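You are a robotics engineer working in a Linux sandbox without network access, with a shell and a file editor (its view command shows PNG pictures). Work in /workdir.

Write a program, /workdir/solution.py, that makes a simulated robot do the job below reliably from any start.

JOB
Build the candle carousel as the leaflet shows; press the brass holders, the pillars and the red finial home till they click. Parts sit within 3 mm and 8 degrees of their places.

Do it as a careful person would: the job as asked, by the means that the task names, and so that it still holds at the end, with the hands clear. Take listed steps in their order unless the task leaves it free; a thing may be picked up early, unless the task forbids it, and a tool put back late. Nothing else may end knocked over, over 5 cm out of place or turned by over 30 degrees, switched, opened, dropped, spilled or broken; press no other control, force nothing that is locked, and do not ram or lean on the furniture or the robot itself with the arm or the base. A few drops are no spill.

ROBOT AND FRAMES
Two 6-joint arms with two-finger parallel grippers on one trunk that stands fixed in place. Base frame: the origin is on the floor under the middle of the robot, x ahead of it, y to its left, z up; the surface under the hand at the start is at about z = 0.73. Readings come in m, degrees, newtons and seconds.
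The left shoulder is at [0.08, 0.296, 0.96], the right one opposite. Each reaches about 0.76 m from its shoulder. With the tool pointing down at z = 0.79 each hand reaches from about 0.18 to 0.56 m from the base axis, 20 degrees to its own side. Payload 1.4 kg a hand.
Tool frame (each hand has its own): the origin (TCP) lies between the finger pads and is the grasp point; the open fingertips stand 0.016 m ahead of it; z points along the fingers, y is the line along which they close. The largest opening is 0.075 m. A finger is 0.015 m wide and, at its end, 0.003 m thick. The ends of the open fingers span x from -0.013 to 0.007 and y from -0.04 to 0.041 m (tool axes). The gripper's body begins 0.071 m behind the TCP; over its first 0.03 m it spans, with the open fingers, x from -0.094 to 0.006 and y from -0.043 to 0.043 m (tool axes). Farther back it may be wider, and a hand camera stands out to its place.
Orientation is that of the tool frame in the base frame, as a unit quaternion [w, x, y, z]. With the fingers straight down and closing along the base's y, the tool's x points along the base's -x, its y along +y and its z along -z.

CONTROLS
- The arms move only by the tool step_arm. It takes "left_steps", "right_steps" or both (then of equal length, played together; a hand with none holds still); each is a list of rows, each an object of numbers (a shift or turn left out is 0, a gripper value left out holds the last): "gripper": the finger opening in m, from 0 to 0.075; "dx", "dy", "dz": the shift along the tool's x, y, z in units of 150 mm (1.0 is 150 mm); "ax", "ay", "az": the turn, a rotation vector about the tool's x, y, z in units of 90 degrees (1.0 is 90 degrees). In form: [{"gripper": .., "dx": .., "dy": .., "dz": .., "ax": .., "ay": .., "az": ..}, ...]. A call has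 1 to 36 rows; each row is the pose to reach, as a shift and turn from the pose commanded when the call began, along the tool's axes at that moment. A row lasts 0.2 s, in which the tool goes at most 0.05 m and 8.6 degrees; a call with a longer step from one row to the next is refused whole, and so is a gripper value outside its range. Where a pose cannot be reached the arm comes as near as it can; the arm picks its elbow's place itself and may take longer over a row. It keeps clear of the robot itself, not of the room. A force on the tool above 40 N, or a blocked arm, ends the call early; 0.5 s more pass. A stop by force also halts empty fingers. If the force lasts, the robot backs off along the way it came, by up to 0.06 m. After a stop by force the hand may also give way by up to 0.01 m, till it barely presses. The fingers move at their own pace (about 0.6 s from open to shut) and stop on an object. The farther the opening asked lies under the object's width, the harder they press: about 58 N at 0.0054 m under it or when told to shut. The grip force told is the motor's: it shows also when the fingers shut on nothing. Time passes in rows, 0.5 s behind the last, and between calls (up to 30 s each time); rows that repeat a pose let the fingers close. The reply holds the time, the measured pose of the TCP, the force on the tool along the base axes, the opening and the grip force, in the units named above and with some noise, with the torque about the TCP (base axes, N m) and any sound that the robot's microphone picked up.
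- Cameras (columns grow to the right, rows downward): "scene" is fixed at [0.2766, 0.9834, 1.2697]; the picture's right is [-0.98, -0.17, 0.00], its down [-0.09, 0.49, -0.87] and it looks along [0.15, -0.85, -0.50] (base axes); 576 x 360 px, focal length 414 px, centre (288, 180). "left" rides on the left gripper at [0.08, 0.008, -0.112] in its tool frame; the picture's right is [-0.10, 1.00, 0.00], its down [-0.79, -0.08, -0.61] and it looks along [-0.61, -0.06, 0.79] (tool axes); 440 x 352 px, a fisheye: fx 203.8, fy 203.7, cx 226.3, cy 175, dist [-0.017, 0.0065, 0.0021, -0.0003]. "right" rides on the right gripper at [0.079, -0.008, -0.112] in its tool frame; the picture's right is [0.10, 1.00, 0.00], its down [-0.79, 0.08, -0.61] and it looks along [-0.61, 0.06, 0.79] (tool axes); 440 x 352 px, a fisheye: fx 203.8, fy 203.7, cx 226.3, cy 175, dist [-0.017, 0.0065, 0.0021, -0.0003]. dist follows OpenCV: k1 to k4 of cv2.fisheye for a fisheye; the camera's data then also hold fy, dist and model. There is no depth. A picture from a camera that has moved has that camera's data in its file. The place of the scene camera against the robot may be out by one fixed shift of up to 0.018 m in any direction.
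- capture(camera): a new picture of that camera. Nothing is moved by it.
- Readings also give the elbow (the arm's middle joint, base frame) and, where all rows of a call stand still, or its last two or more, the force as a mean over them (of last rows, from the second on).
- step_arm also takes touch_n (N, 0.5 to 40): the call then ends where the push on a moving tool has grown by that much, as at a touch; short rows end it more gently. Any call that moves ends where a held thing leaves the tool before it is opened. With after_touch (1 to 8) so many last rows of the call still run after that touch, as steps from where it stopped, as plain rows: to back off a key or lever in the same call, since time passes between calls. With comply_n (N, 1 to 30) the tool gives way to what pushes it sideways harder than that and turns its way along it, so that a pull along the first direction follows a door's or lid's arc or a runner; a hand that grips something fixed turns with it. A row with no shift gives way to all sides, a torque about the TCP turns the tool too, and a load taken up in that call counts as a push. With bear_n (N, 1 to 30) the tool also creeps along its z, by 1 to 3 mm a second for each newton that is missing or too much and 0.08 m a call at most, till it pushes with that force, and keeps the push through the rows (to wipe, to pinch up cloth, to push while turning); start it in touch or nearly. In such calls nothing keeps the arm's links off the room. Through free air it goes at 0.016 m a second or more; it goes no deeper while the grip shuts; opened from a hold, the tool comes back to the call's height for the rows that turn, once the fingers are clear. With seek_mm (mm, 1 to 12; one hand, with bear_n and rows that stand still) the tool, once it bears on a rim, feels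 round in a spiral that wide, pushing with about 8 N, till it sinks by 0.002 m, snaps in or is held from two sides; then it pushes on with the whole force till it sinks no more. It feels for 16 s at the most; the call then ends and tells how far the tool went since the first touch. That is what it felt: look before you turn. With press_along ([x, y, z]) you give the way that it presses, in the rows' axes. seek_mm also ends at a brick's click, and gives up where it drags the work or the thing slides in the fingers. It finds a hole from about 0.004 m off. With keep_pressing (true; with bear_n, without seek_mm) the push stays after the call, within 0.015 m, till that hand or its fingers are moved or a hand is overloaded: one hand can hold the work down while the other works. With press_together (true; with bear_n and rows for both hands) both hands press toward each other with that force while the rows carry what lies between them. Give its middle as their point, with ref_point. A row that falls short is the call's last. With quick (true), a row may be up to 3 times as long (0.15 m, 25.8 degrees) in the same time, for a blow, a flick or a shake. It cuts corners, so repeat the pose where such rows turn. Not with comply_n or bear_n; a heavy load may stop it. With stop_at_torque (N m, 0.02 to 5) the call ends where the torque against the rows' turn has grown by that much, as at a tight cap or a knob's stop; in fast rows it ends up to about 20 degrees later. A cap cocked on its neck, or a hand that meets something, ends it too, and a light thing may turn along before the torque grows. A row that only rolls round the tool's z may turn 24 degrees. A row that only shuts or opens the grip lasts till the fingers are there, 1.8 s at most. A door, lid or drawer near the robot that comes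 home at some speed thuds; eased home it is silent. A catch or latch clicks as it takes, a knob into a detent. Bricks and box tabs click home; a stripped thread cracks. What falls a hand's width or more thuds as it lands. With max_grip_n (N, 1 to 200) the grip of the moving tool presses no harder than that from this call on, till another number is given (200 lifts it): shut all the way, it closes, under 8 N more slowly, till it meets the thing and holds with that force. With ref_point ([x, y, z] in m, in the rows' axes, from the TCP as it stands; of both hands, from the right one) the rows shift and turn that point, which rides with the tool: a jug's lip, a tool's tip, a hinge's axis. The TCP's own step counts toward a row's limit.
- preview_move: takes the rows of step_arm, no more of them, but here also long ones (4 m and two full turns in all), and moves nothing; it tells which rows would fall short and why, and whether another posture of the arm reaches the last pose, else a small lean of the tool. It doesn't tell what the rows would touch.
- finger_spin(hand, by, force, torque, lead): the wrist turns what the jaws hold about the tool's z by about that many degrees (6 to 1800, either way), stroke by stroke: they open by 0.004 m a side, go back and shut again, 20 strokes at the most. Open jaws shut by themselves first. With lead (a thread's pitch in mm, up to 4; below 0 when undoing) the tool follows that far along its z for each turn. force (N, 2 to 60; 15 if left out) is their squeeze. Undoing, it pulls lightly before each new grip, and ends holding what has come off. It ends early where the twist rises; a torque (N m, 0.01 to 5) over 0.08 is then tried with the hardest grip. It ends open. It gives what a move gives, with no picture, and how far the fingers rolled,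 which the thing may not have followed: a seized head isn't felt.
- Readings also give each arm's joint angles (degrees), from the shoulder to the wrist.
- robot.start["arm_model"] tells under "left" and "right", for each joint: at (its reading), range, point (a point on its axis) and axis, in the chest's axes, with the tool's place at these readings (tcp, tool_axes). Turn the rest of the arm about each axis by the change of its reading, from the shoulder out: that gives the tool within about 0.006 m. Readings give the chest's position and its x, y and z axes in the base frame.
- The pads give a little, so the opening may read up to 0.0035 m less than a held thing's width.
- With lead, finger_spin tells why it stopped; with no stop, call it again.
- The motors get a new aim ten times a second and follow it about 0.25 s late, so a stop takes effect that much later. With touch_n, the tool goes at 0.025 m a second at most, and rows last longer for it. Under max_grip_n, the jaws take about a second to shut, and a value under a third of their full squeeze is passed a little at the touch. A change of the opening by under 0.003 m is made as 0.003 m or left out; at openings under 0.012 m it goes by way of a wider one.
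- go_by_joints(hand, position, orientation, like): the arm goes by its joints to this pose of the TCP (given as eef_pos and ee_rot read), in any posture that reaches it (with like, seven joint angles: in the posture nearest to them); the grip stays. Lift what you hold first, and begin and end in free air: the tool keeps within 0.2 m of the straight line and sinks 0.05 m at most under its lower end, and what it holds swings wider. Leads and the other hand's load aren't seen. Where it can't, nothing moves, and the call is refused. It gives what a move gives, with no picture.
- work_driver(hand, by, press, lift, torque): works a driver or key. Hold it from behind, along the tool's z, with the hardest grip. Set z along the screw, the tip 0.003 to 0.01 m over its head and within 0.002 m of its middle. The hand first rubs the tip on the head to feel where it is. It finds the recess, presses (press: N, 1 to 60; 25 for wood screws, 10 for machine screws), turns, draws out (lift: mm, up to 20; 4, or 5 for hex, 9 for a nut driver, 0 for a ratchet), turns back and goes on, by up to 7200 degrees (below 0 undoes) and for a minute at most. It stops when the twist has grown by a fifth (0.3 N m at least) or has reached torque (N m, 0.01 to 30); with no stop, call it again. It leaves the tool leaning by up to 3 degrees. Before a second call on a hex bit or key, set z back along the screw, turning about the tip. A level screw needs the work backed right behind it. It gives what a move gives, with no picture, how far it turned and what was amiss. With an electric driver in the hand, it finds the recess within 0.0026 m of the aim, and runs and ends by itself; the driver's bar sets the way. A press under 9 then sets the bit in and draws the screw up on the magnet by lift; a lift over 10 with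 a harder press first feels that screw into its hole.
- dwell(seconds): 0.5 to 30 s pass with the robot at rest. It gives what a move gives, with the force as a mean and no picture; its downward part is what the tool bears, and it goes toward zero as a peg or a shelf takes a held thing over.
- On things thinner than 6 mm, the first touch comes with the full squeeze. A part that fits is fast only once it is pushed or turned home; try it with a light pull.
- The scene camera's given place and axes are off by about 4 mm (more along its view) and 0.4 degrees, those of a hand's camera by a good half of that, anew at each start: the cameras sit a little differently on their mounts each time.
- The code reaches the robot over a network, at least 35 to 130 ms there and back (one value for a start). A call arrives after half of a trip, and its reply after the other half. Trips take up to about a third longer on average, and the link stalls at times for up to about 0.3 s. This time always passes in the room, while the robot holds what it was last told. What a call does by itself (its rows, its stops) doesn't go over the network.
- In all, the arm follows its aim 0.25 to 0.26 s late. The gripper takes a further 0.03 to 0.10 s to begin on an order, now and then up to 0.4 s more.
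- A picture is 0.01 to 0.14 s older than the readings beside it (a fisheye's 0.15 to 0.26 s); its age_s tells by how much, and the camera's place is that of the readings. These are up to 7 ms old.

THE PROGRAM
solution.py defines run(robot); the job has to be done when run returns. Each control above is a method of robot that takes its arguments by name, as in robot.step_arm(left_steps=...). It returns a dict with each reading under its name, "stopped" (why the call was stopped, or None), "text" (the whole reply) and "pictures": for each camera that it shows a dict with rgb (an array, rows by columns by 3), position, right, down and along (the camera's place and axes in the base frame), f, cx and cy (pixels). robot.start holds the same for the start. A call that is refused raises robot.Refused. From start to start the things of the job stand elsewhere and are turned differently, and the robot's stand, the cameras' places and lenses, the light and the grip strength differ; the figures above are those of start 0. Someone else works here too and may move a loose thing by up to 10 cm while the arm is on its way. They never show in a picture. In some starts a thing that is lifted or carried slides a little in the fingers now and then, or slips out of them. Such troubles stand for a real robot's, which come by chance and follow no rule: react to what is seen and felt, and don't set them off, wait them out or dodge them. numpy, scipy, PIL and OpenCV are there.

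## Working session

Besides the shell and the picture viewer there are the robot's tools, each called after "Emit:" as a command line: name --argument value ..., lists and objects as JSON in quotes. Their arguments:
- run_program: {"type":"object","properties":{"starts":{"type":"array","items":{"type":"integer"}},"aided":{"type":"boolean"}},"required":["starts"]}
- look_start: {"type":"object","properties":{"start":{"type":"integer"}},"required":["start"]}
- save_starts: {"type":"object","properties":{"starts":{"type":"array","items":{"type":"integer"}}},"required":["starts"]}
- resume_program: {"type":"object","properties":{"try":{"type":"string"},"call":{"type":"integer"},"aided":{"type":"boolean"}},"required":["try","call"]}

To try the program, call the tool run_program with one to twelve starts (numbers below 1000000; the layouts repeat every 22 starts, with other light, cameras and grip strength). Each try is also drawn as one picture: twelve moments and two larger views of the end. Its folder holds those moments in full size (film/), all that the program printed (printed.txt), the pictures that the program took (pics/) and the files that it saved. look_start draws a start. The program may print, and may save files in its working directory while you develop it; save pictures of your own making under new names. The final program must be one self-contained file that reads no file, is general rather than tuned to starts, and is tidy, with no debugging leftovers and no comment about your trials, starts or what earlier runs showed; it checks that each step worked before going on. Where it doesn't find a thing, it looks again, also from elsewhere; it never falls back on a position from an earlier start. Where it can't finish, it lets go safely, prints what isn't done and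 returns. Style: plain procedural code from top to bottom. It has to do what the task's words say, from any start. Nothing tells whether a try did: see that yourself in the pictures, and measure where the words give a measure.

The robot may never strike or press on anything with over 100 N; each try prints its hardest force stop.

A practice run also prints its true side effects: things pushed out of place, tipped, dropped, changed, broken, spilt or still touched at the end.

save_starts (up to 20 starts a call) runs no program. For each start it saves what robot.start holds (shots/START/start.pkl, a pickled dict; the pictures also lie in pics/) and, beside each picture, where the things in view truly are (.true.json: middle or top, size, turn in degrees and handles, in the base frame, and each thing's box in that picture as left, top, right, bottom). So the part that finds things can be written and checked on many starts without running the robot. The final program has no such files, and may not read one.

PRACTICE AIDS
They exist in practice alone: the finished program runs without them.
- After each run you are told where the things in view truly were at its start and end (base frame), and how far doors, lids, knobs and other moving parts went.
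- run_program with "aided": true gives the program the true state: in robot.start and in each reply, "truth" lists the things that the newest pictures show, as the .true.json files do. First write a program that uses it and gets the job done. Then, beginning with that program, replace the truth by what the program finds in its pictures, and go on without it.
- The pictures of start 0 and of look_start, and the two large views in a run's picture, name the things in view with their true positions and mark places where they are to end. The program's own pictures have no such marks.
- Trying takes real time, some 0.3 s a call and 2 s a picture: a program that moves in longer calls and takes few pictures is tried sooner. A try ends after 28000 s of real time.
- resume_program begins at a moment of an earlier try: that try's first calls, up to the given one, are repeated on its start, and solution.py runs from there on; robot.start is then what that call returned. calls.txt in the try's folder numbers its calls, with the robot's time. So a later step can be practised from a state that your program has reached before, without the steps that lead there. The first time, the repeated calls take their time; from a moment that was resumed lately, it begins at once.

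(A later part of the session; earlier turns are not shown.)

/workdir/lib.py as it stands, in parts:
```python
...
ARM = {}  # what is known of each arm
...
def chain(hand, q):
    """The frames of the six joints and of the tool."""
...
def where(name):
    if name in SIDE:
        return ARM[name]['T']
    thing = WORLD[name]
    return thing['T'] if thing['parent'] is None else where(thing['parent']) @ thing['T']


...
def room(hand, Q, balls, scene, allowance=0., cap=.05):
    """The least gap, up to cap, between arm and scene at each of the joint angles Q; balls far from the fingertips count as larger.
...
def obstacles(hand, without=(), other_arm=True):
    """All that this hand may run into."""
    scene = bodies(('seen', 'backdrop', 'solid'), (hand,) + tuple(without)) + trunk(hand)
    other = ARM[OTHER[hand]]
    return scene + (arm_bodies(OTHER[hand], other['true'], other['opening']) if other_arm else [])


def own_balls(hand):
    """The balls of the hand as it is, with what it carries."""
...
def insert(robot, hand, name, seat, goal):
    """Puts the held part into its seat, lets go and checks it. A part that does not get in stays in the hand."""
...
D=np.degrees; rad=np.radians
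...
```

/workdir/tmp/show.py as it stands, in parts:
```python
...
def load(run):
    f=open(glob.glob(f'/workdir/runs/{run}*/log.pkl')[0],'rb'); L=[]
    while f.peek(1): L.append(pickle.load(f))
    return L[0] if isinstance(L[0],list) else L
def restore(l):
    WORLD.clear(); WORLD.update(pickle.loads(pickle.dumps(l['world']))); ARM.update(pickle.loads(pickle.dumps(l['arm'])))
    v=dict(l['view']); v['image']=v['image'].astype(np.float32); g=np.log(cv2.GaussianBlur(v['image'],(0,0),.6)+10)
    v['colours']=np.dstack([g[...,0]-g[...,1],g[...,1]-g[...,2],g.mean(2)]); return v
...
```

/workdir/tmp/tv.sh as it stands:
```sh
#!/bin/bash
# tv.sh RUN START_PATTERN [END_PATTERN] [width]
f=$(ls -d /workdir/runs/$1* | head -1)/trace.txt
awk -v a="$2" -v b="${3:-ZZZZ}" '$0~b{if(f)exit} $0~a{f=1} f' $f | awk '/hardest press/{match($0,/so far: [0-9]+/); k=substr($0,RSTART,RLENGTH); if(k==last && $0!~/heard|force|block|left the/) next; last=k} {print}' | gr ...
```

View /workdir/tmp/b.png

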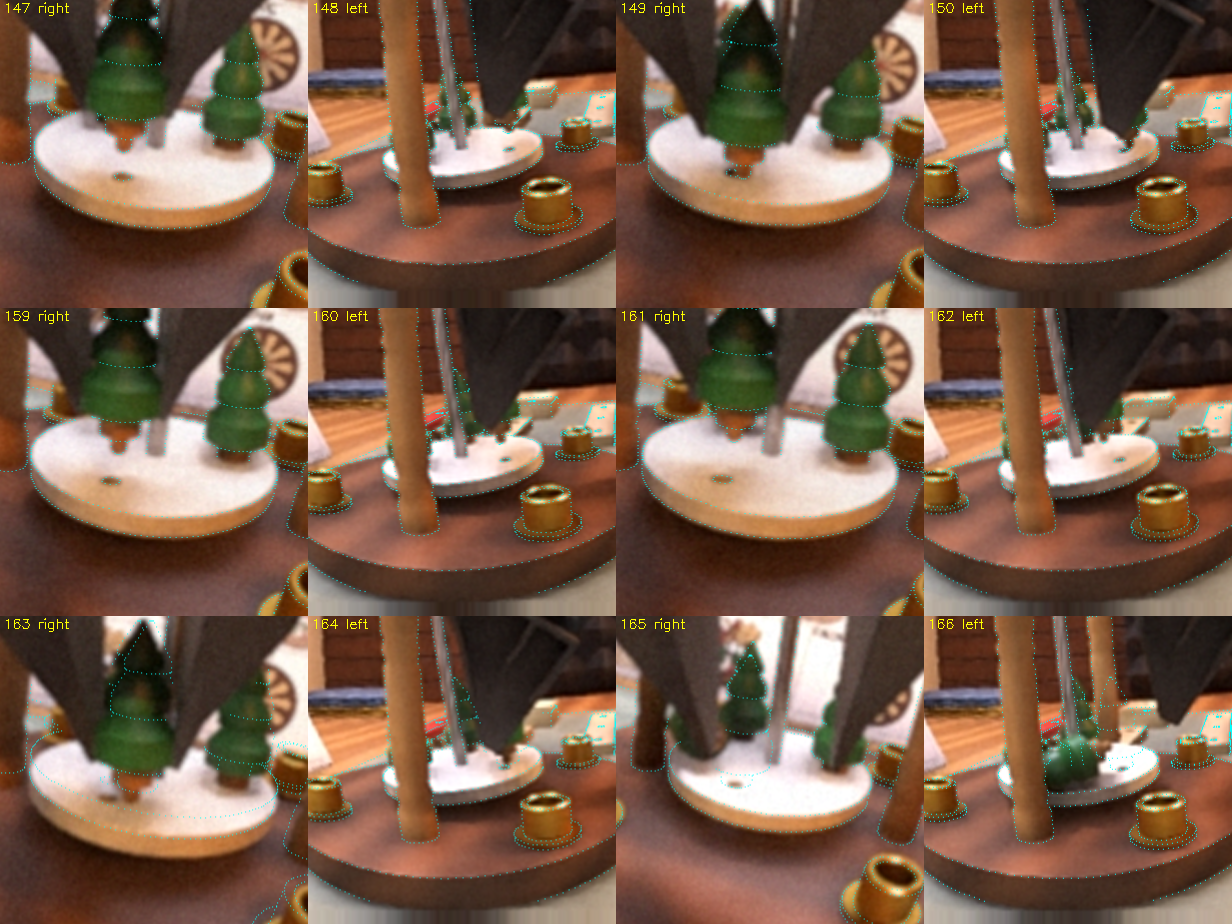

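View /workdir/tmp/a.png

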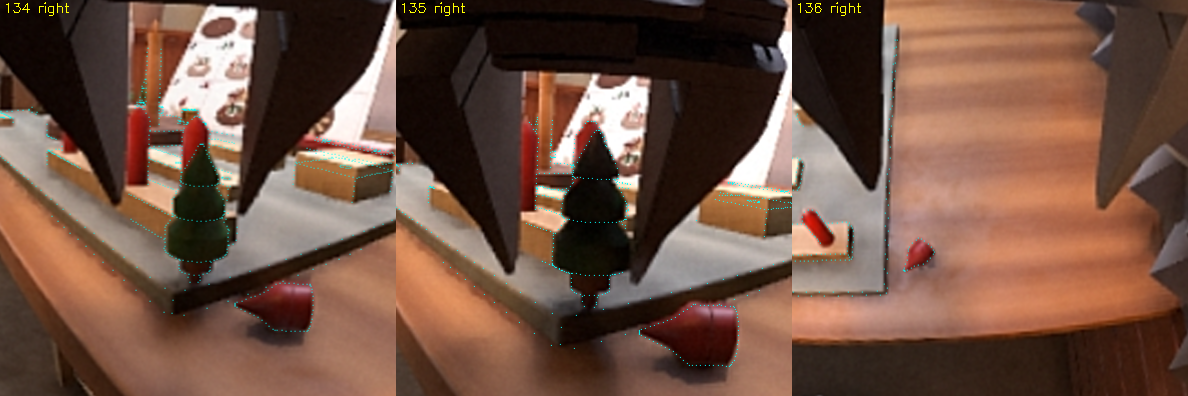

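```bash
cd /workdir && tmp/tv.sh 029_start60 "HOLDER" ZZZ 130 | grep -v "measure\|aimed\|pushed" | head -110
```

```text
 40/4 HOLDER holder 3 [61. 61. 12.] cost 0.2
 40/4 plan holder 3 [-163. -50. 0.] t0 h-138 cost 0.2 left lean 0/0 at [-0. -0. 27.]
 40/4 no way for right [ 0.26 -0.33 0.98] leeway 8 gaps [33.83 -1.95]
 40/4 no way for right [ 0.26 -0.33 0.98] leeway 8 gaps [33.83 -1.95]
 61/5 examine holder 3 4 lead 0.15 t0:0.58+0.49 t0:0.57+0.49 t180:0.44+0.48 t107:0.45+0.45
 61/5 no way for right [ 0.26 -0.33 0.98] leeway 8 gaps [33.88 -1.95]
 69/5 no way for right [ 0.26 -0.33 0.98] leeway 8 gaps [33.9 -1.95]
 75/6 examine holder 3 4 lead 0.28 t0:0.62+0.55 t1:0.61+0.55 t42:0.39+0.46 t41:0.35+0.50
 75/6 plan holder 3 [-163. -50. 0.] t0 h-138 cost 0.2 left lean 0/0 at [-0. 0. 27.]
 75/6 no way for right [ 0.26 -0.33 0.98] leeway 8 gaps [33.9 -1.95]
 85/6 no way for right [ 0.26 -0.33 0.98] leeway 8 gaps [33.93 -1.95]
 90/7 examine holder 3 4 lead 0.28 t0:0.61+0.52 t1:0.60+0.51 t38:0.37+0.42 t106:0.37+0.43
 97/8 at holder 3 share 0.72 cover 0.32 [ 0.5 0.4 -0.3 0.6 -1.9 -0. ] miss [ 0.44 3.1 -0.6 ]
 107/9 held holder 3 opening 20.7 share 0.60 moved [-2.1 -0.1 0.8 0.3 -2.4 0.1] lean -5/1 at [-1. -1. 30.]
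 107/9 no way for right [ 0.26 -0.33 0.98] leeway 8 gaps [33.95 -1.95]
 107/9 carry holder 3 cost 0.2 to seat
 140/15 no way for right [ 0.26 -0.33 0.98] leeway 8 gaps [37.32 -1.95]
 147/15 !! left None ['heard: snap'] F [-0.6 1.4 17.2]
 152/17 SEATED? holder 3 click True share 0.64 off [ 1. -1. -1.5] tilt [0.8 0.2]
 152/17 HOLDER holder 2 [ 61. -61. 12.] cost 0.4
 152/17 plan holder 2 [-138. 393. 0.] t0 h12 cost 0.4 left lean 14/-0 at [ 0. -1. 27.]
 152/17 no way for right [ 0.26 -0.33 0.98] leeway 8 gaps [37.32 -1.95]
 162/17 no way for right [ 0.26 -0.33 0.98] leeway 8 gaps [37.32 -1.95]
 167/18 examine holder 2 4 lead 0.16 t0:0.65+0.78 t0:0.64+0.78 t108:0.53+0.71 t105:0.45+0.67
 173/19 at holder 2 share 0.72 cover 0.84 [-0. -0.3 0.5 0.1 -0. -0. ] miss [ 2.54 -0.63 -1.66]
 183/20 held holder 2 opening 20.7 share 0.84 moved [-0.3 0.6 -0.9 -1.2 -0.5 0.3] lean 14/-1 at [ 0. -0. 27.]
 183/20 no way for right [ 0.26 -0.33 0.98] leeway 8 gaps [37.32 -1.95]
 183/20 carry holder 2 cost 0.3 to seat
 183/20 no way for left [0.54 0.11 0.81] leeway 25 gaps [29.95 -3.15]
 183/20 no way for right [ 0.26 -0.33 0.98] leeway 8 gaps [37.32 -1.95]
 183/20 carry holder 2 cost 0.3 to seat
 183/20 no way for left [0.54 0.11 0.81] leeway 25 gaps [29.95 -3.15]
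 183/20 no way for right [ 0.26 -0.33 0.98] leeway 8 gaps [37.32 -1.95]
 183/20 carry holder 2 cost 0.3 to seat
 183/20 no way for left [0.54 0.11 0.81] leeway 25 gaps [29.95 -3.15]
 183/20 no way for right [ 0.26 -0.33 0.98] leeway 8 gaps [37.32 -1.95]
 183/20 carry holder 2 cost 0.3 to seat
 183/20 put away holder 2 True
 198/21 laid holder 2 [-138. 93. 3.] t41 h81
 198/22 examine holder 2 1 lead 0.22 t41:0.75+0.54 t106:0.53+0.53 t105:0.50+0.52 t180:0.47+0.54
 198/22 HOLDER holder 2 [ 61. -61. 12.] cost 0.4
 198/22 plan holder 2 [-138. 94. 2.] t41 h82 cost 0.4 left lean 14/-0 at [-1. 0. 27.]
 198/22 no way for right [ 0.26 -0.33 0.98] leeway 8 gaps [37.32 -1.95]
 206/22 no way for right [ 0.26 -0.33 0.98] leeway 8 gaps [37.32 -1.95]
 211/23 examine holder 2 1 lead 0.18 t41:0.72+0.55 t106:0.54+0.55 t106:0.49+0.54 t43:0.43+0.53
 217/24 at holder 2 share 0.70 cover 0.61 [-0.2 0.2 -0.7 0.3 0.1 -0.2] miss [-0.75 1.76 -0.8 ]
 225/25 held holder 2 opening 20.4 share 0.76 moved [-1.1 0.3 0.6 -1. -0.1 0.4] lean 14/-1 at [-3. 0. 27.]
 225/25 no way for right [ 0.26 -0.33 0.98] leeway 8 gaps [37.32 -1.95]
 225/25 carry holder 2 cost 0.5 to seat
 225/25 no way for left [0.54 0.11 0.81] leeway 26 gaps [32.1 -0.4]
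 225/25 no way for right [ 0.26 -0.33 0.98] leeway 8 gaps [37.32 -1.95]
 225/25 carry holder 2 cost 0.5 to seat
 225/25 no way for left [0.54 0.11 0.81] leeway 26 gaps [32.1 -0.4]
 225/25 no way for right [ 0.26 -0.33 0.98] leeway 8 gaps [37.32 -1.95]
 225/25 carry holder 2 cost 0.5 to seat
 225/25 no way for left [0.54 0.11 0.81] leeway 26 gaps [32.1 -0.4]
 225/25 no way for right [ 0.26 -0.33 0.98] leeway 8 gaps [37.32 -1.95]
 225/25 carry holder 2 cost 0.5 to seat
 225/25 put away holder 2 True
 225/25 no way for left [0.35 0.26 0.8 ] leeway 42 gaps [ 32.1 -62.59]
 225/25 no way for left [0.32 0.18 0.8 ] leeway 42 gaps [ 32.1 -56.31]
 225/25 no way for left [0.32 0.2 0.8 ] leeway 41 gaps [ 32.1 -46.69]
 242/26 laid holder 2 [-63. 356. 3.] t14 h170
 242/27 examine holder 2 1 lead 0.02 t39:0.78+0.56 t107:0.77+0.54 t105:0.48+0.50 t43:0.47+0.49
 242/27 HOLDER holder 2 [ 61. -61. 12.] cost 0.5
 242/27 plan holder 2 [-67. 357. 2.] t39 h165 cost 0.5 left lean 14/-0 at [ 1. 0. 27.]
 242/27 no way for right [ 0.26 -0.33 0.98] leeway 8 gaps [37.32 -1.95]
 250/27 no way for right [ 0.26 -0.33 0.98] leeway 8 gaps [37.32 -1.95]
 257/28 examine holder 2 2 lead 0.09 t39:0.72+0.69 t39:0.72+0.69 t108:0.65+0.64 t107:0.51+0.63
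 257/28 no way for right [ 0.26 -0.33 0.98] leeway 8 gaps [37.32 -1.95]
 266/28 no way for right [ 0.26 -0.33 0.98] leeway 8 gaps [37.32 -1.95]
 274/29 examine holder 2 3 lead 0.27 t39:0.66+0.64 t40:0.66+0.64 t105:0.41+0.59 t105:0.41+0.56
 274/29 plan holder 2 [-67. 357. 2.] t39 h167 cost 0.5 left lean 14/-0 at [-1. 0. 27.]
 274/29 no way for right [ 0.26 -0.33 0.98] leeway 8 gaps [37.32 -1.95]
 284/29 no way for right [ 0.26 -0.33 0.98] leeway 8 gaps [37.32 -1.95]
 291/30 examine holder 2 3 lead 0.26 t41:0.67+0.65 t40:0.67+0.65 t108:0.45+0.56 t103:0.37+0.58
 299/31 at holder 2 share 0.68 cover 0.42 [-0.1 -0.5 0.2 -1.3 0.7 -1.3] miss [-1.28 0.76 -1.39]
 310/32 held holder 2 opening 20.2 share 0.64 moved [-1.4 0.8 -0. -1.7 -1.7 0.4] lean 13/0 at [ 1. 0. 26.]
 310/32 no way for right [ 0.26 -0.33 0.98] leeway 8 gaps [37.32 -1.95]
 310/32 carry holder 2 cost 0.5 to seat
 320/32 !! left None ['left hand out of reach, approached as far as the arm can: row 5 (row 5: the arm would meet the other arm; s
 322/32 no way for right [ 0.26 -0.33 0.98] leeway 8 gaps [21.2 -1.95]
 322/32 carry holder 2 cost 0.5 to seat
 323/32 !! left None ['left hand out of reach, approached as far as the arm can: row 2 (row 2: the arm would meet the other arm; s
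 325/32 no way for right [ 0.26 -0.33 0.98] leeway 8 gaps [21.63 -1.95]
 325/32 carry holder 2 cost 0.5 to seat
 325/32 preview [-23. 60. 53. 54. -2. 1.] 6 left hand would fall short: row 5 (row 5: the arm would meet the other arm; short by 0
 325/32 preview [-23. 60. 53. 54. -2. 1.] 6 left hand would fall short: row 5 (row 5: the arm would meet the other arm; short by 0
 325/32 preview [-23. 60. 53. 54. -2. 1.] 6 left hand would fall short: row 5 (row 5: the arm would meet the other arm; short by 0
 325/32 preview [-23. 60. 53. 54. -2. 1.] 6 left hand would fall short: row 5 (row 5: the arm would meet the other arm; short by 0
 325/32 no way for left [0.54 0.11 0.81] leeway 23 gaps [23.62 5.12]
 325/32 no way for right [ 0.26 -0.33 0.98] leeway 8 gaps [21.63 -1.95]
 325/32 carry holder 2 cost 0.5 to seat
 325/32 put away holder 2 True
 343/33 laid holder 2 [-129. 61. 3.] t42 h87
 343/34 examine holder 2 1 lead 0.18 t41:0.70+0.54 t107:0.52+0.54 t180:0.49+0.55 t105:0.48+0.53
 343/34 HOLDER holder 2 [ 61. -61. 12.] cost 0.4
 343/34 plan holder 2 [-129. 61. 2.] t41 h81 cost 0.4 left lean 14/0 at [-1. -0. 27.]
 343/34 no way for right [ 0.26 -0.33 0.98] leeway 8 gaps [37.32 -1.95]
 350/34 no way for right [ 0.26 -0.33 0.98] leeway 8 gaps [37.32 -1.95]
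 356/35 examine holder 2 1 lead 0.17 t41:0.68+0.56 t106:0.52+0.55 t106:0.47+0.54 t0:0.43+0.57
 362/36 at holder 2 share 0.64 cover 0.58 [ 0.2 0.3 -0.3 0.3 -0.2 0.1] miss [0.62 2.28 1. ]
 370/37 held holder 2 opening 20.2 share 0.74 moved [-0.2 0.2 1.7 -1.3 -0.3 0.3] lean 13/-1 at [-1. 0. 28.]
 370/37 no way for right [ 0.26 -0.33 0.98] leeway 8 gaps [ 4.7 -1.95]
 370/37 carry holder 2 cost 0.4 to seat
 370/37 no way for left [0.54 0.11 0.81] leeway 23 gaps [4.1 3.32]
 370/37 no way for right [ 0.26 -0.33 0.98] leeway 8 gaps [ 4.7 -1.95]
 370/37 carry holder 2 cost 0.4 to seat
 370/37 no way for left [0.54 0.11 0.81] leeway 23 gaps [4.1 3.32]
 370/37 no way for right [ 0.26 -0.33 0.98] leeway 8 gaps [ 4.7 -1.95]
```

```bash
cd /workdir && cat src/40_space.py src/60_watch.py
```

```text
# ---------------------------------------------------------------- room to move

# height along the tool, x of the finger's far edge and its thickness (mm)
FINGER = [(14.5, -6, 3), (10, -10.5, 4.5), (4, -14, 6), (-3, -19.5, 7.2), (-11, -25, 9.4), (-20, -31, 12), (-31, -41, 16), (-45, -55, 20), (-59, -94, 24)]
WRIST = np.array([(x, y, -81, 12) for x in (-84, -62, -42, -22, 0) for y in (-34, -12, 12, 34)] + [(-44, 0, z, 33) for z in (-110, -135, -160, -185)]
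                 + [(-88, 0, -166, 35), (89, 0, -124, 26)] + [(x, 0, -126, 11) for x in (-5, 10, 25, 40, 55)]) / 1000
TRUNK = [block('room', (400, 850, 76), (-45, 0, 775)), lathe('room', disc(50, 0, 700), (0, 0, 850))]
TRUNK += [lathe('room', disc(40, 0, 130), (60, y, 850)) for y in (-300, 300)]


def hand_balls(opening):
    """Rows of x, y, z, radius that fill the hand, in the tool's frame."""
    finger = [(x, side * (opening * 500 + thick / 2), z, thick / 2) for z, far, thick in FINGER for side in (-1, 1)
              for x in np.linspace(far + thick / 2, 7 - thick / 2, 4 + (z < -50))]
    return np.vstack([np.array(finger) / 1000, WRIST])


def load_balls(kind):
    """Balls that fill a part, in its own frame."""
    balls = []
    for body in SHAPES[kind]:
        if 'size' in body:
            balls += [(0, y, .005, .012) for y in np.linspace(-.07, .07, 9)]
        for r, low, high in body.get('solids', ()):
            if r > .016:
                t = (high - low) / 2
                balls += [(x, y, low + t, t) for x, y, _ in ring(r - t, .015)[0] * (r - t)]
            else:
                balls += [(0, 0, z, r) for z in low + (high - low) * fractions(high - low, max(r, .008))[:, 0]]
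    return np.array(balls)


def arm_balls(hand, Q, balls):
    """The centres and radii of the balls of hand and arm at the joint angles Q."""
    frames = chain(hand, Q)
    joints = [T[..., None, :3, 3] for T in frames]
    links = [joints[a] + (joints[a + 1] - joints[a]) * np.linspace(start, 1, n)[:, None] for a, start, n in ((1, .4, 4), (2, .15, 7))]
    centres = np.concatenate([apply(frames[-1], balls[:, :3])] + links, -2)
    return centres, np.r_[balls[:, 3], np.full(11, .04)]


def distance(body, X):
    Y = (X - body['T'][:3, 3]) @ body['T'][:3, :3]
    if 'size' in body:
        d = np.abs(Y - body['middle']) - body['size'] / 2
        return norm(np.maximum(d, 0)) + np.minimum(d.max(-1), 0)
    r, low, high = np.array(body['solids']).T
    a, b = np.hypot(Y[:, 0], Y[:, 1])[:, None] - r, np.abs(Y[:, 2:] - (low + high) / 2) - (high - low) / 2
    return (np.hypot(np.maximum(a, 0), np.maximum(b, 0)) + np.minimum(np.maximum(a, b), 0)).min(1)


def gaps(hand, Q, balls, scene, allowance, cap):
    if not len(Q):
        return np.zeros(0)
    X, radius = arm_balls(hand, Q, balls)
    radius = radius + allowance * np.r_[np.clip(norm(balls[:, :3]) / .1 - .2, 0, 1), np.ones(11)]
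    n, gap = len(radius), np.full(X.shape[0] * X.shape[1], cap)
    X, radius = X.reshape(-1, 3), np.tile(radius, len(Q))
    squares, lowest = (X * X).sum(1), X[:, 2] - radius - cap
    for body in scene:
        middle = apply(body['T'], body['middle'])
        top = middle[2] + (np.abs(body['T'][2, :3]) @ body['size'] / 2 if 'size' in body else body['reach'])
        near = np.nonzero((squares - 2 * X @ middle + middle @ middle < (body['reach'] + radius + cap) ** 2) & (lowest < top))[0]
        if len(near):
            gap[near] = np.minimum(gap[near], distance(body, X[near]) - radius[near])
    return gap.reshape(-1, n).min(1)


def trunk(hand):
    return [dict(body, T=pose(ARM[hand]['error'][6:9]) @ body['T']) for body in TRUNK]


def room(hand, Q, balls, scene, allowance=0., cap=.05):
    """The least gap, up to cap, between arm and scene at each of the joint angles Q; balls far from the fingertips count as larger.
    The robot keeps its own distance from its trunk, and does so by its readings."""
    found = []
    for part in np.array_split(Q, len(Q) // 1000 + 1):
        gap, near = gaps(hand, part, balls, scene, allowance, cap), forward(hand, part)[:, 0, 3] < .35
        read = part[near] - ARM[hand]['true'] + ARM[hand]['q']
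        gap[near] = np.minimum(gap[near], gaps(hand, read, balls, trunk(hand), 0, cap + .01) - .01)
        found.append(gap)
    return np.concatenate(found)


def arm_bodies(hand, q, opening):
    """An arm at the joint angles q, as an obstacle for the other."""
    T, wide = forward(hand, q), opening * 1000
    X, radius = arm_balls(hand, q, WRIST)
    found = [dict(lathe('room', disc(1000 * r + 10, -1000 * r - 10, 1000 * r + 10)), T=pose(x)) for x, r in zip(X, radius) if r > .02]
    boxes = [((120, max(wide + 66, 100), 60), (-.043, 0, -.1)), ((62, wide + 44, 60), (-.019, 0, -.04)), ((110, 36, 36), (.03, 0, -.144))]
    return found + [dict(block('room', size), T=T @ pose(at)) for size, at in boxes]


def obstacles(hand, without=(), other_arm=True):
    """All that this hand may run into."""
    scene = bodies(('seen', 'backdrop', 'solid'), (hand,) + tuple(without)) + trunk(hand)
    other = ARM[OTHER[hand]]
    return scene + (arm_bodies(OTHER[hand], other['true'], other['opening']) if other_arm else [])


def own_balls(hand):
    """The balls of the hand as it is, with what it carries."""
    balls = [hand_balls(ARM[hand]['opening'])]
    for name, thing in WORLD.items():
        if thing['parent'] == hand:
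            load = load_balls(thing['kind'])
            balls.append(np.column_stack([apply(thing['T'], load[:, :3]), load[:, 3]]))
    return np.vstack(balls)


def travel(a, b):
    """Roughly how far the hand goes between two sets of joint angles."""
    return norm((a - b) * [.5, .5, .4, .25, .18, .12])


def between(a, b, step):
    return np.linspace(a, b, int(np.ceil(travel(a, b) / step)) + 1)[1:] if travel(a, b) > 1e-9 else b[None]


def route(hand, goal, margin=.025):
    """Waypoints of a free path from the arm's place to the joint angles `goal`, or None."""
    start, balls, scene = ARM[hand]['true'], own_balls(hand), obstacles(hand)
    ends = room(hand, np.array([start, goal]), balls, scene)
    if ends[1] < .004:
        return None

    def free(a, b):
        Q = between(a, b, .012)
        need = np.minimum(ends[0] - .003 + .15 * travel(Q, start), ends[1] - .003 + .15 * travel(Q, goal))
        good = room(hand, Q, balls, scene) >= np.minimum(need, margin)
        return Q[:len(Q) if good.all() else good.argmin()], good.all()

    def shortened(path):
        short = [start]
        while len(path) > 1:
            path = path[next(i for i in range(len(path) - 1, 0, -1) if i == 1 or free(path[0], path[i])[1]):]
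            short.append(path[0])
        return short[1:]

    if free(start, goal)[1]:
        return [goal]
    for lift in (.03, .06, .1, .15):
        for back in (0, .6):
            path = [start, *inverse(hand, pose(lift * np.array([-back, 0, 1])) @ forward(hand, np.array([start, goal]))), goal]
            if leeway(np.array(path[1:3])).min() > 2 and all(free(a, b)[1] for a, b in zip(path[:-1], path[1:])):
                return shortened(path)
    trees = [[[start]], [[goal]]]
    for attempt in range(200):
        target = start + (goal - start) * RNG.random() + RNG.standard_normal(6) * min(.15 + .01 * attempt, .7) - [0, .2, .05, 0, 0, 0]
        target, tips = np.clip(target, LOW, HIGH), {}
        for side in (attempt % 2, 1 - attempt % 2):
            branch = min(trees[side], key=lambda path: travel(path[-1], target))
            Q, reached = free(branch[-1], target)
            if not len(Q):
                break
            target, tips[side] = Q[-1], branch + [Q[-1]]
            trees[side].append(tips[side])
        if len(tips) == 2 and reached:
            return shortened(tips[0] + tips[1][-2::-1])
    return None


# ---------------------------------------------------------------- choosing where to look from

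def vantages(hand, X, across, ahead, n=2500):
    """Tool poses, best first, from which this hand's camera sees the points X and much of the kit, if it can square to the
    direction `across`. They keep clear of the other arm, also at the joint angles `ahead`."""
    target, mount, other = X.mean(0), ARM[hand]['mount'], OTHER[hand]
    azimuth, rise = bearing(hand, target) + RNG.uniform(-110, 110, n), RNG.uniform(8 if target[2] < MAT + .1 else -5, 60, n)
    reach = RNG.uniform(.13, .33, n)
    sight = (spin(2, np.radians(azimuth)) @ spin(1, np.radians(rise)))[:, :3, 0]
    eye = target - sight * reach[:, None]
    T = pointing(np.zeros(3), azimuth + RNG.uniform(-45, 45, n), 90 - rise - RNG.uniform(-5, 40, n))
    T[:, :3, 3] = eye - T[:, :3, :3] @ mount[:3, 3]
    seen, Q = unit(apply(inv(T @ mount), X)), inverse(hand, T)
    clear = (seen[..., 1] < -.2) | ((np.abs(seen[..., 0]) < .18) & (seen[..., 1] < .05))
    good = (leeway(Q) > 4) & (clear & (seen[..., 2] > .76)).all(1)
    T, Q, eye, sight, reach = T[good], Q[good], eye[good], sight[good], reach[good]
    if not len(T):
        return T
    scene = obstacles(hand) + [body for q in ahead for body in arm_bodies(other, q, WIDE)]
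    load = [name for name in WORLD if WORLD[name]['parent'] == other]
    gap = room(hand, Q, own_balls(hand), scene + [dict(b, T=pose(-.05 * UP) @ b['T']) for b in bodies(('seen', 'solid')) if b['names'][0] in load])
    balls, radius = arm_balls(other, ARM[other]['true'], hand_balls(ARM[other]['opening']))
    scene, shown = [b for b in bodies(('seen',)) if b['names'][0] not in load], np.zeros(len(T))
    for x in X:
        D = unit(eye - x)
        blocked = ((balls - x) @ D.T > 0) & (norm(balls - x)[:, None] ** 2 - ((balls - x) @ D.T) ** 2 < (radius[:, None] + .002) ** 2)
        shown += ~blocked.any(0) & (cast([b for b in scene if distance(b, x[None])[0] > .001], x, D)[0] > reach)
    marks = unit(apply(inv(T @ mount), apply(where('base'), .108 * ring(1, .5)[0] + .02 * UP)))
    kit = ((marks[..., 1] < .15) & (marks[..., 2] > .62)).mean(1)
    score = shown / len(X) * .13 / reach * np.minimum(gap / .03, 1) * (.3 + .7 * kit) * (.15 + np.cross(sight, unit(across * [1, 1, 0]))[:, 2] ** 2)
    order = np.argsort(.08 * travel(Q, ARM[hand]['true']) - score)
    return T[order[gap[order] > .018]]


def watch(robot, hand, X, across, ahead=()):
    """Takes the hand to a place from which its camera sees the points X."""
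    return any(go(robot, hand, T, WIDE) for T in vantages(hand, X, across, ahead)[:5])
```

```bash
cd /workdir && cat > tmp/f44.py <<'E'
import sys,pickle; sys.path.insert(0,'/workdir/tmp'); sys.argv=sys.argv[:1]
from show import *
L=load('029_start44'); M=pickle.load(open('runs/029_start44/moves.pkl','rb'))
restore(L[100])
for m in M:
    if 708<m['t']<744:
        print(m['hand'],m['tags'],'t',round(m['t']),len(m['Q']),D(m['q0']).round(),'->',D(m['Q'][-1]).round(),'got',D(m['q1']).round(),m['stopped'] and 'STOP')
        if m['stopped']:
            for q in list(m['Q'][::4])+[m['q1']]:
                q=q+ARM['right']['error'][:6]; fr=chain('right',q); print('   ',D(q).round(),'elbow',fr[2][:3,3].round(3),'wrist',fr[3][:3,3].round(3),'tcp',fr[6][:3,3].round(3),'room',(room('right',q[None],own_balls('right'),obstacles('right'))*1000).round())
print(where('kit')[:3,3], ARM['right']['error'].round(3))
E
python tmp/f44.py; python - <<'E'
import cv2
im=cv2.imread('/workdir/runs/029_start44/film.png'); print(im.shape)
E
ls runs/029_start44/film | head -20
```

```text
right ['drive', 'go', 'insert', 'carry'] t 724 36 [-1. 42. 77. 55.  3. 68.] -> [52. -4. 39. 55. 26. 33.] got [ 49. -16.  38.  64.  30.  41.] STOP
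    [-2. 41. 75. 50.  5. 70.] elbow [ 0.23 -0.3   1.17] wrist [ 0.48 -0.31  1.11] tcp [ 0.52 -0.28  0.87] room [35.]
    [-0. 39. 74. 50.  6. 69.] elbow [ 0.22 -0.29  1.17] wrist [ 0.47 -0.3   1.13] tcp [ 0.53 -0.27  0.89] room [38.]
    [ 2. 36. 72. 51.  7. 68.] elbow [ 0.21 -0.29  1.18] wrist [ 0.46 -0.28  1.16] tcp [ 0.54 -0.26  0.93] room [38.]
    [ 6. 31. 69. 51.  9. 65.] elbow [ 0.19 -0.28  1.19] wrist [ 0.44 -0.25  1.21] tcp [ 0.54 -0.23  0.99] room [38.]
    [12. 24. 64. 52. 13. 62.] elbow [ 0.16 -0.27  1.21] wrist [ 0.4  -0.21  1.28] tcp [ 0.54 -0.18  1.07] room [40.]
    [20. 14. 58. 53. 17. 58.] elbow [ 0.12 -0.27  1.22] wrist [ 0.32 -0.19  1.35] tcp [ 0.5  -0.14  1.19] room [43.]
    [30.  3. 50. 55. 22. 52.] elbow [ 0.07 -0.28  1.23] wrist [ 0.2  -0.2   1.43] tcp [ 0.41 -0.11  1.33] room [45.]
    [ 41. -10.  41.  56.  28.  46.] elbow [ 0.02 -0.31  1.23] wrist [ 0.07 -0.26  1.47] tcp [ 0.28 -0.14  1.45] room [34.]
    [ 52. -20.  33.  54.  33.  40.] elbow [-0.01 -0.35  1.21] wrist [-0.01 -0.35  1.47] tcp [ 0.19 -0.21  1.52] room [18.]
    [ 47. -16.  37.  58.  30.  43.] elbow [ 0.   -0.34  1.22] wrist [ 0.02 -0.31  1.47] tcp [ 0.23 -0.18  1.48] room [31.]
right ['drive', 'go', 'insert', 'carry'] t 737 35 [ 48. -16.  38.  64.  30.  41.] -> [48. 59. 53. 27. 11. 11.] got [48. 57. 53. 28. 11. 13.] None
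left ['drive', 'go', '<genexpr>', 'watch'] t 743 25 [ 10. -12. 113.  78.  -2.   0.] -> [ 26.  11. 136.  12.  74.  72.] got [ 25.  10. 136.  14.  73.  72.] None
[0.49 0.17 0.74] [-0.03 -0.01 -0.01 -0.1   0.01  0.04 -0.02  0.01  0.01 -0.01 -0.   -0.02 -0.01 -0.09 -0.    0.    0.   -0.    0.    0.  ]
(1000, 1280, 3)
00_0s.png
01_61s.png
02_116s.png
03_184s.png
04_295s.png
05_462s.png
06_637s.png
07_832s.png
08_1034s.png
09_1274s.png
10_1568s.png
11_1871s.png
```

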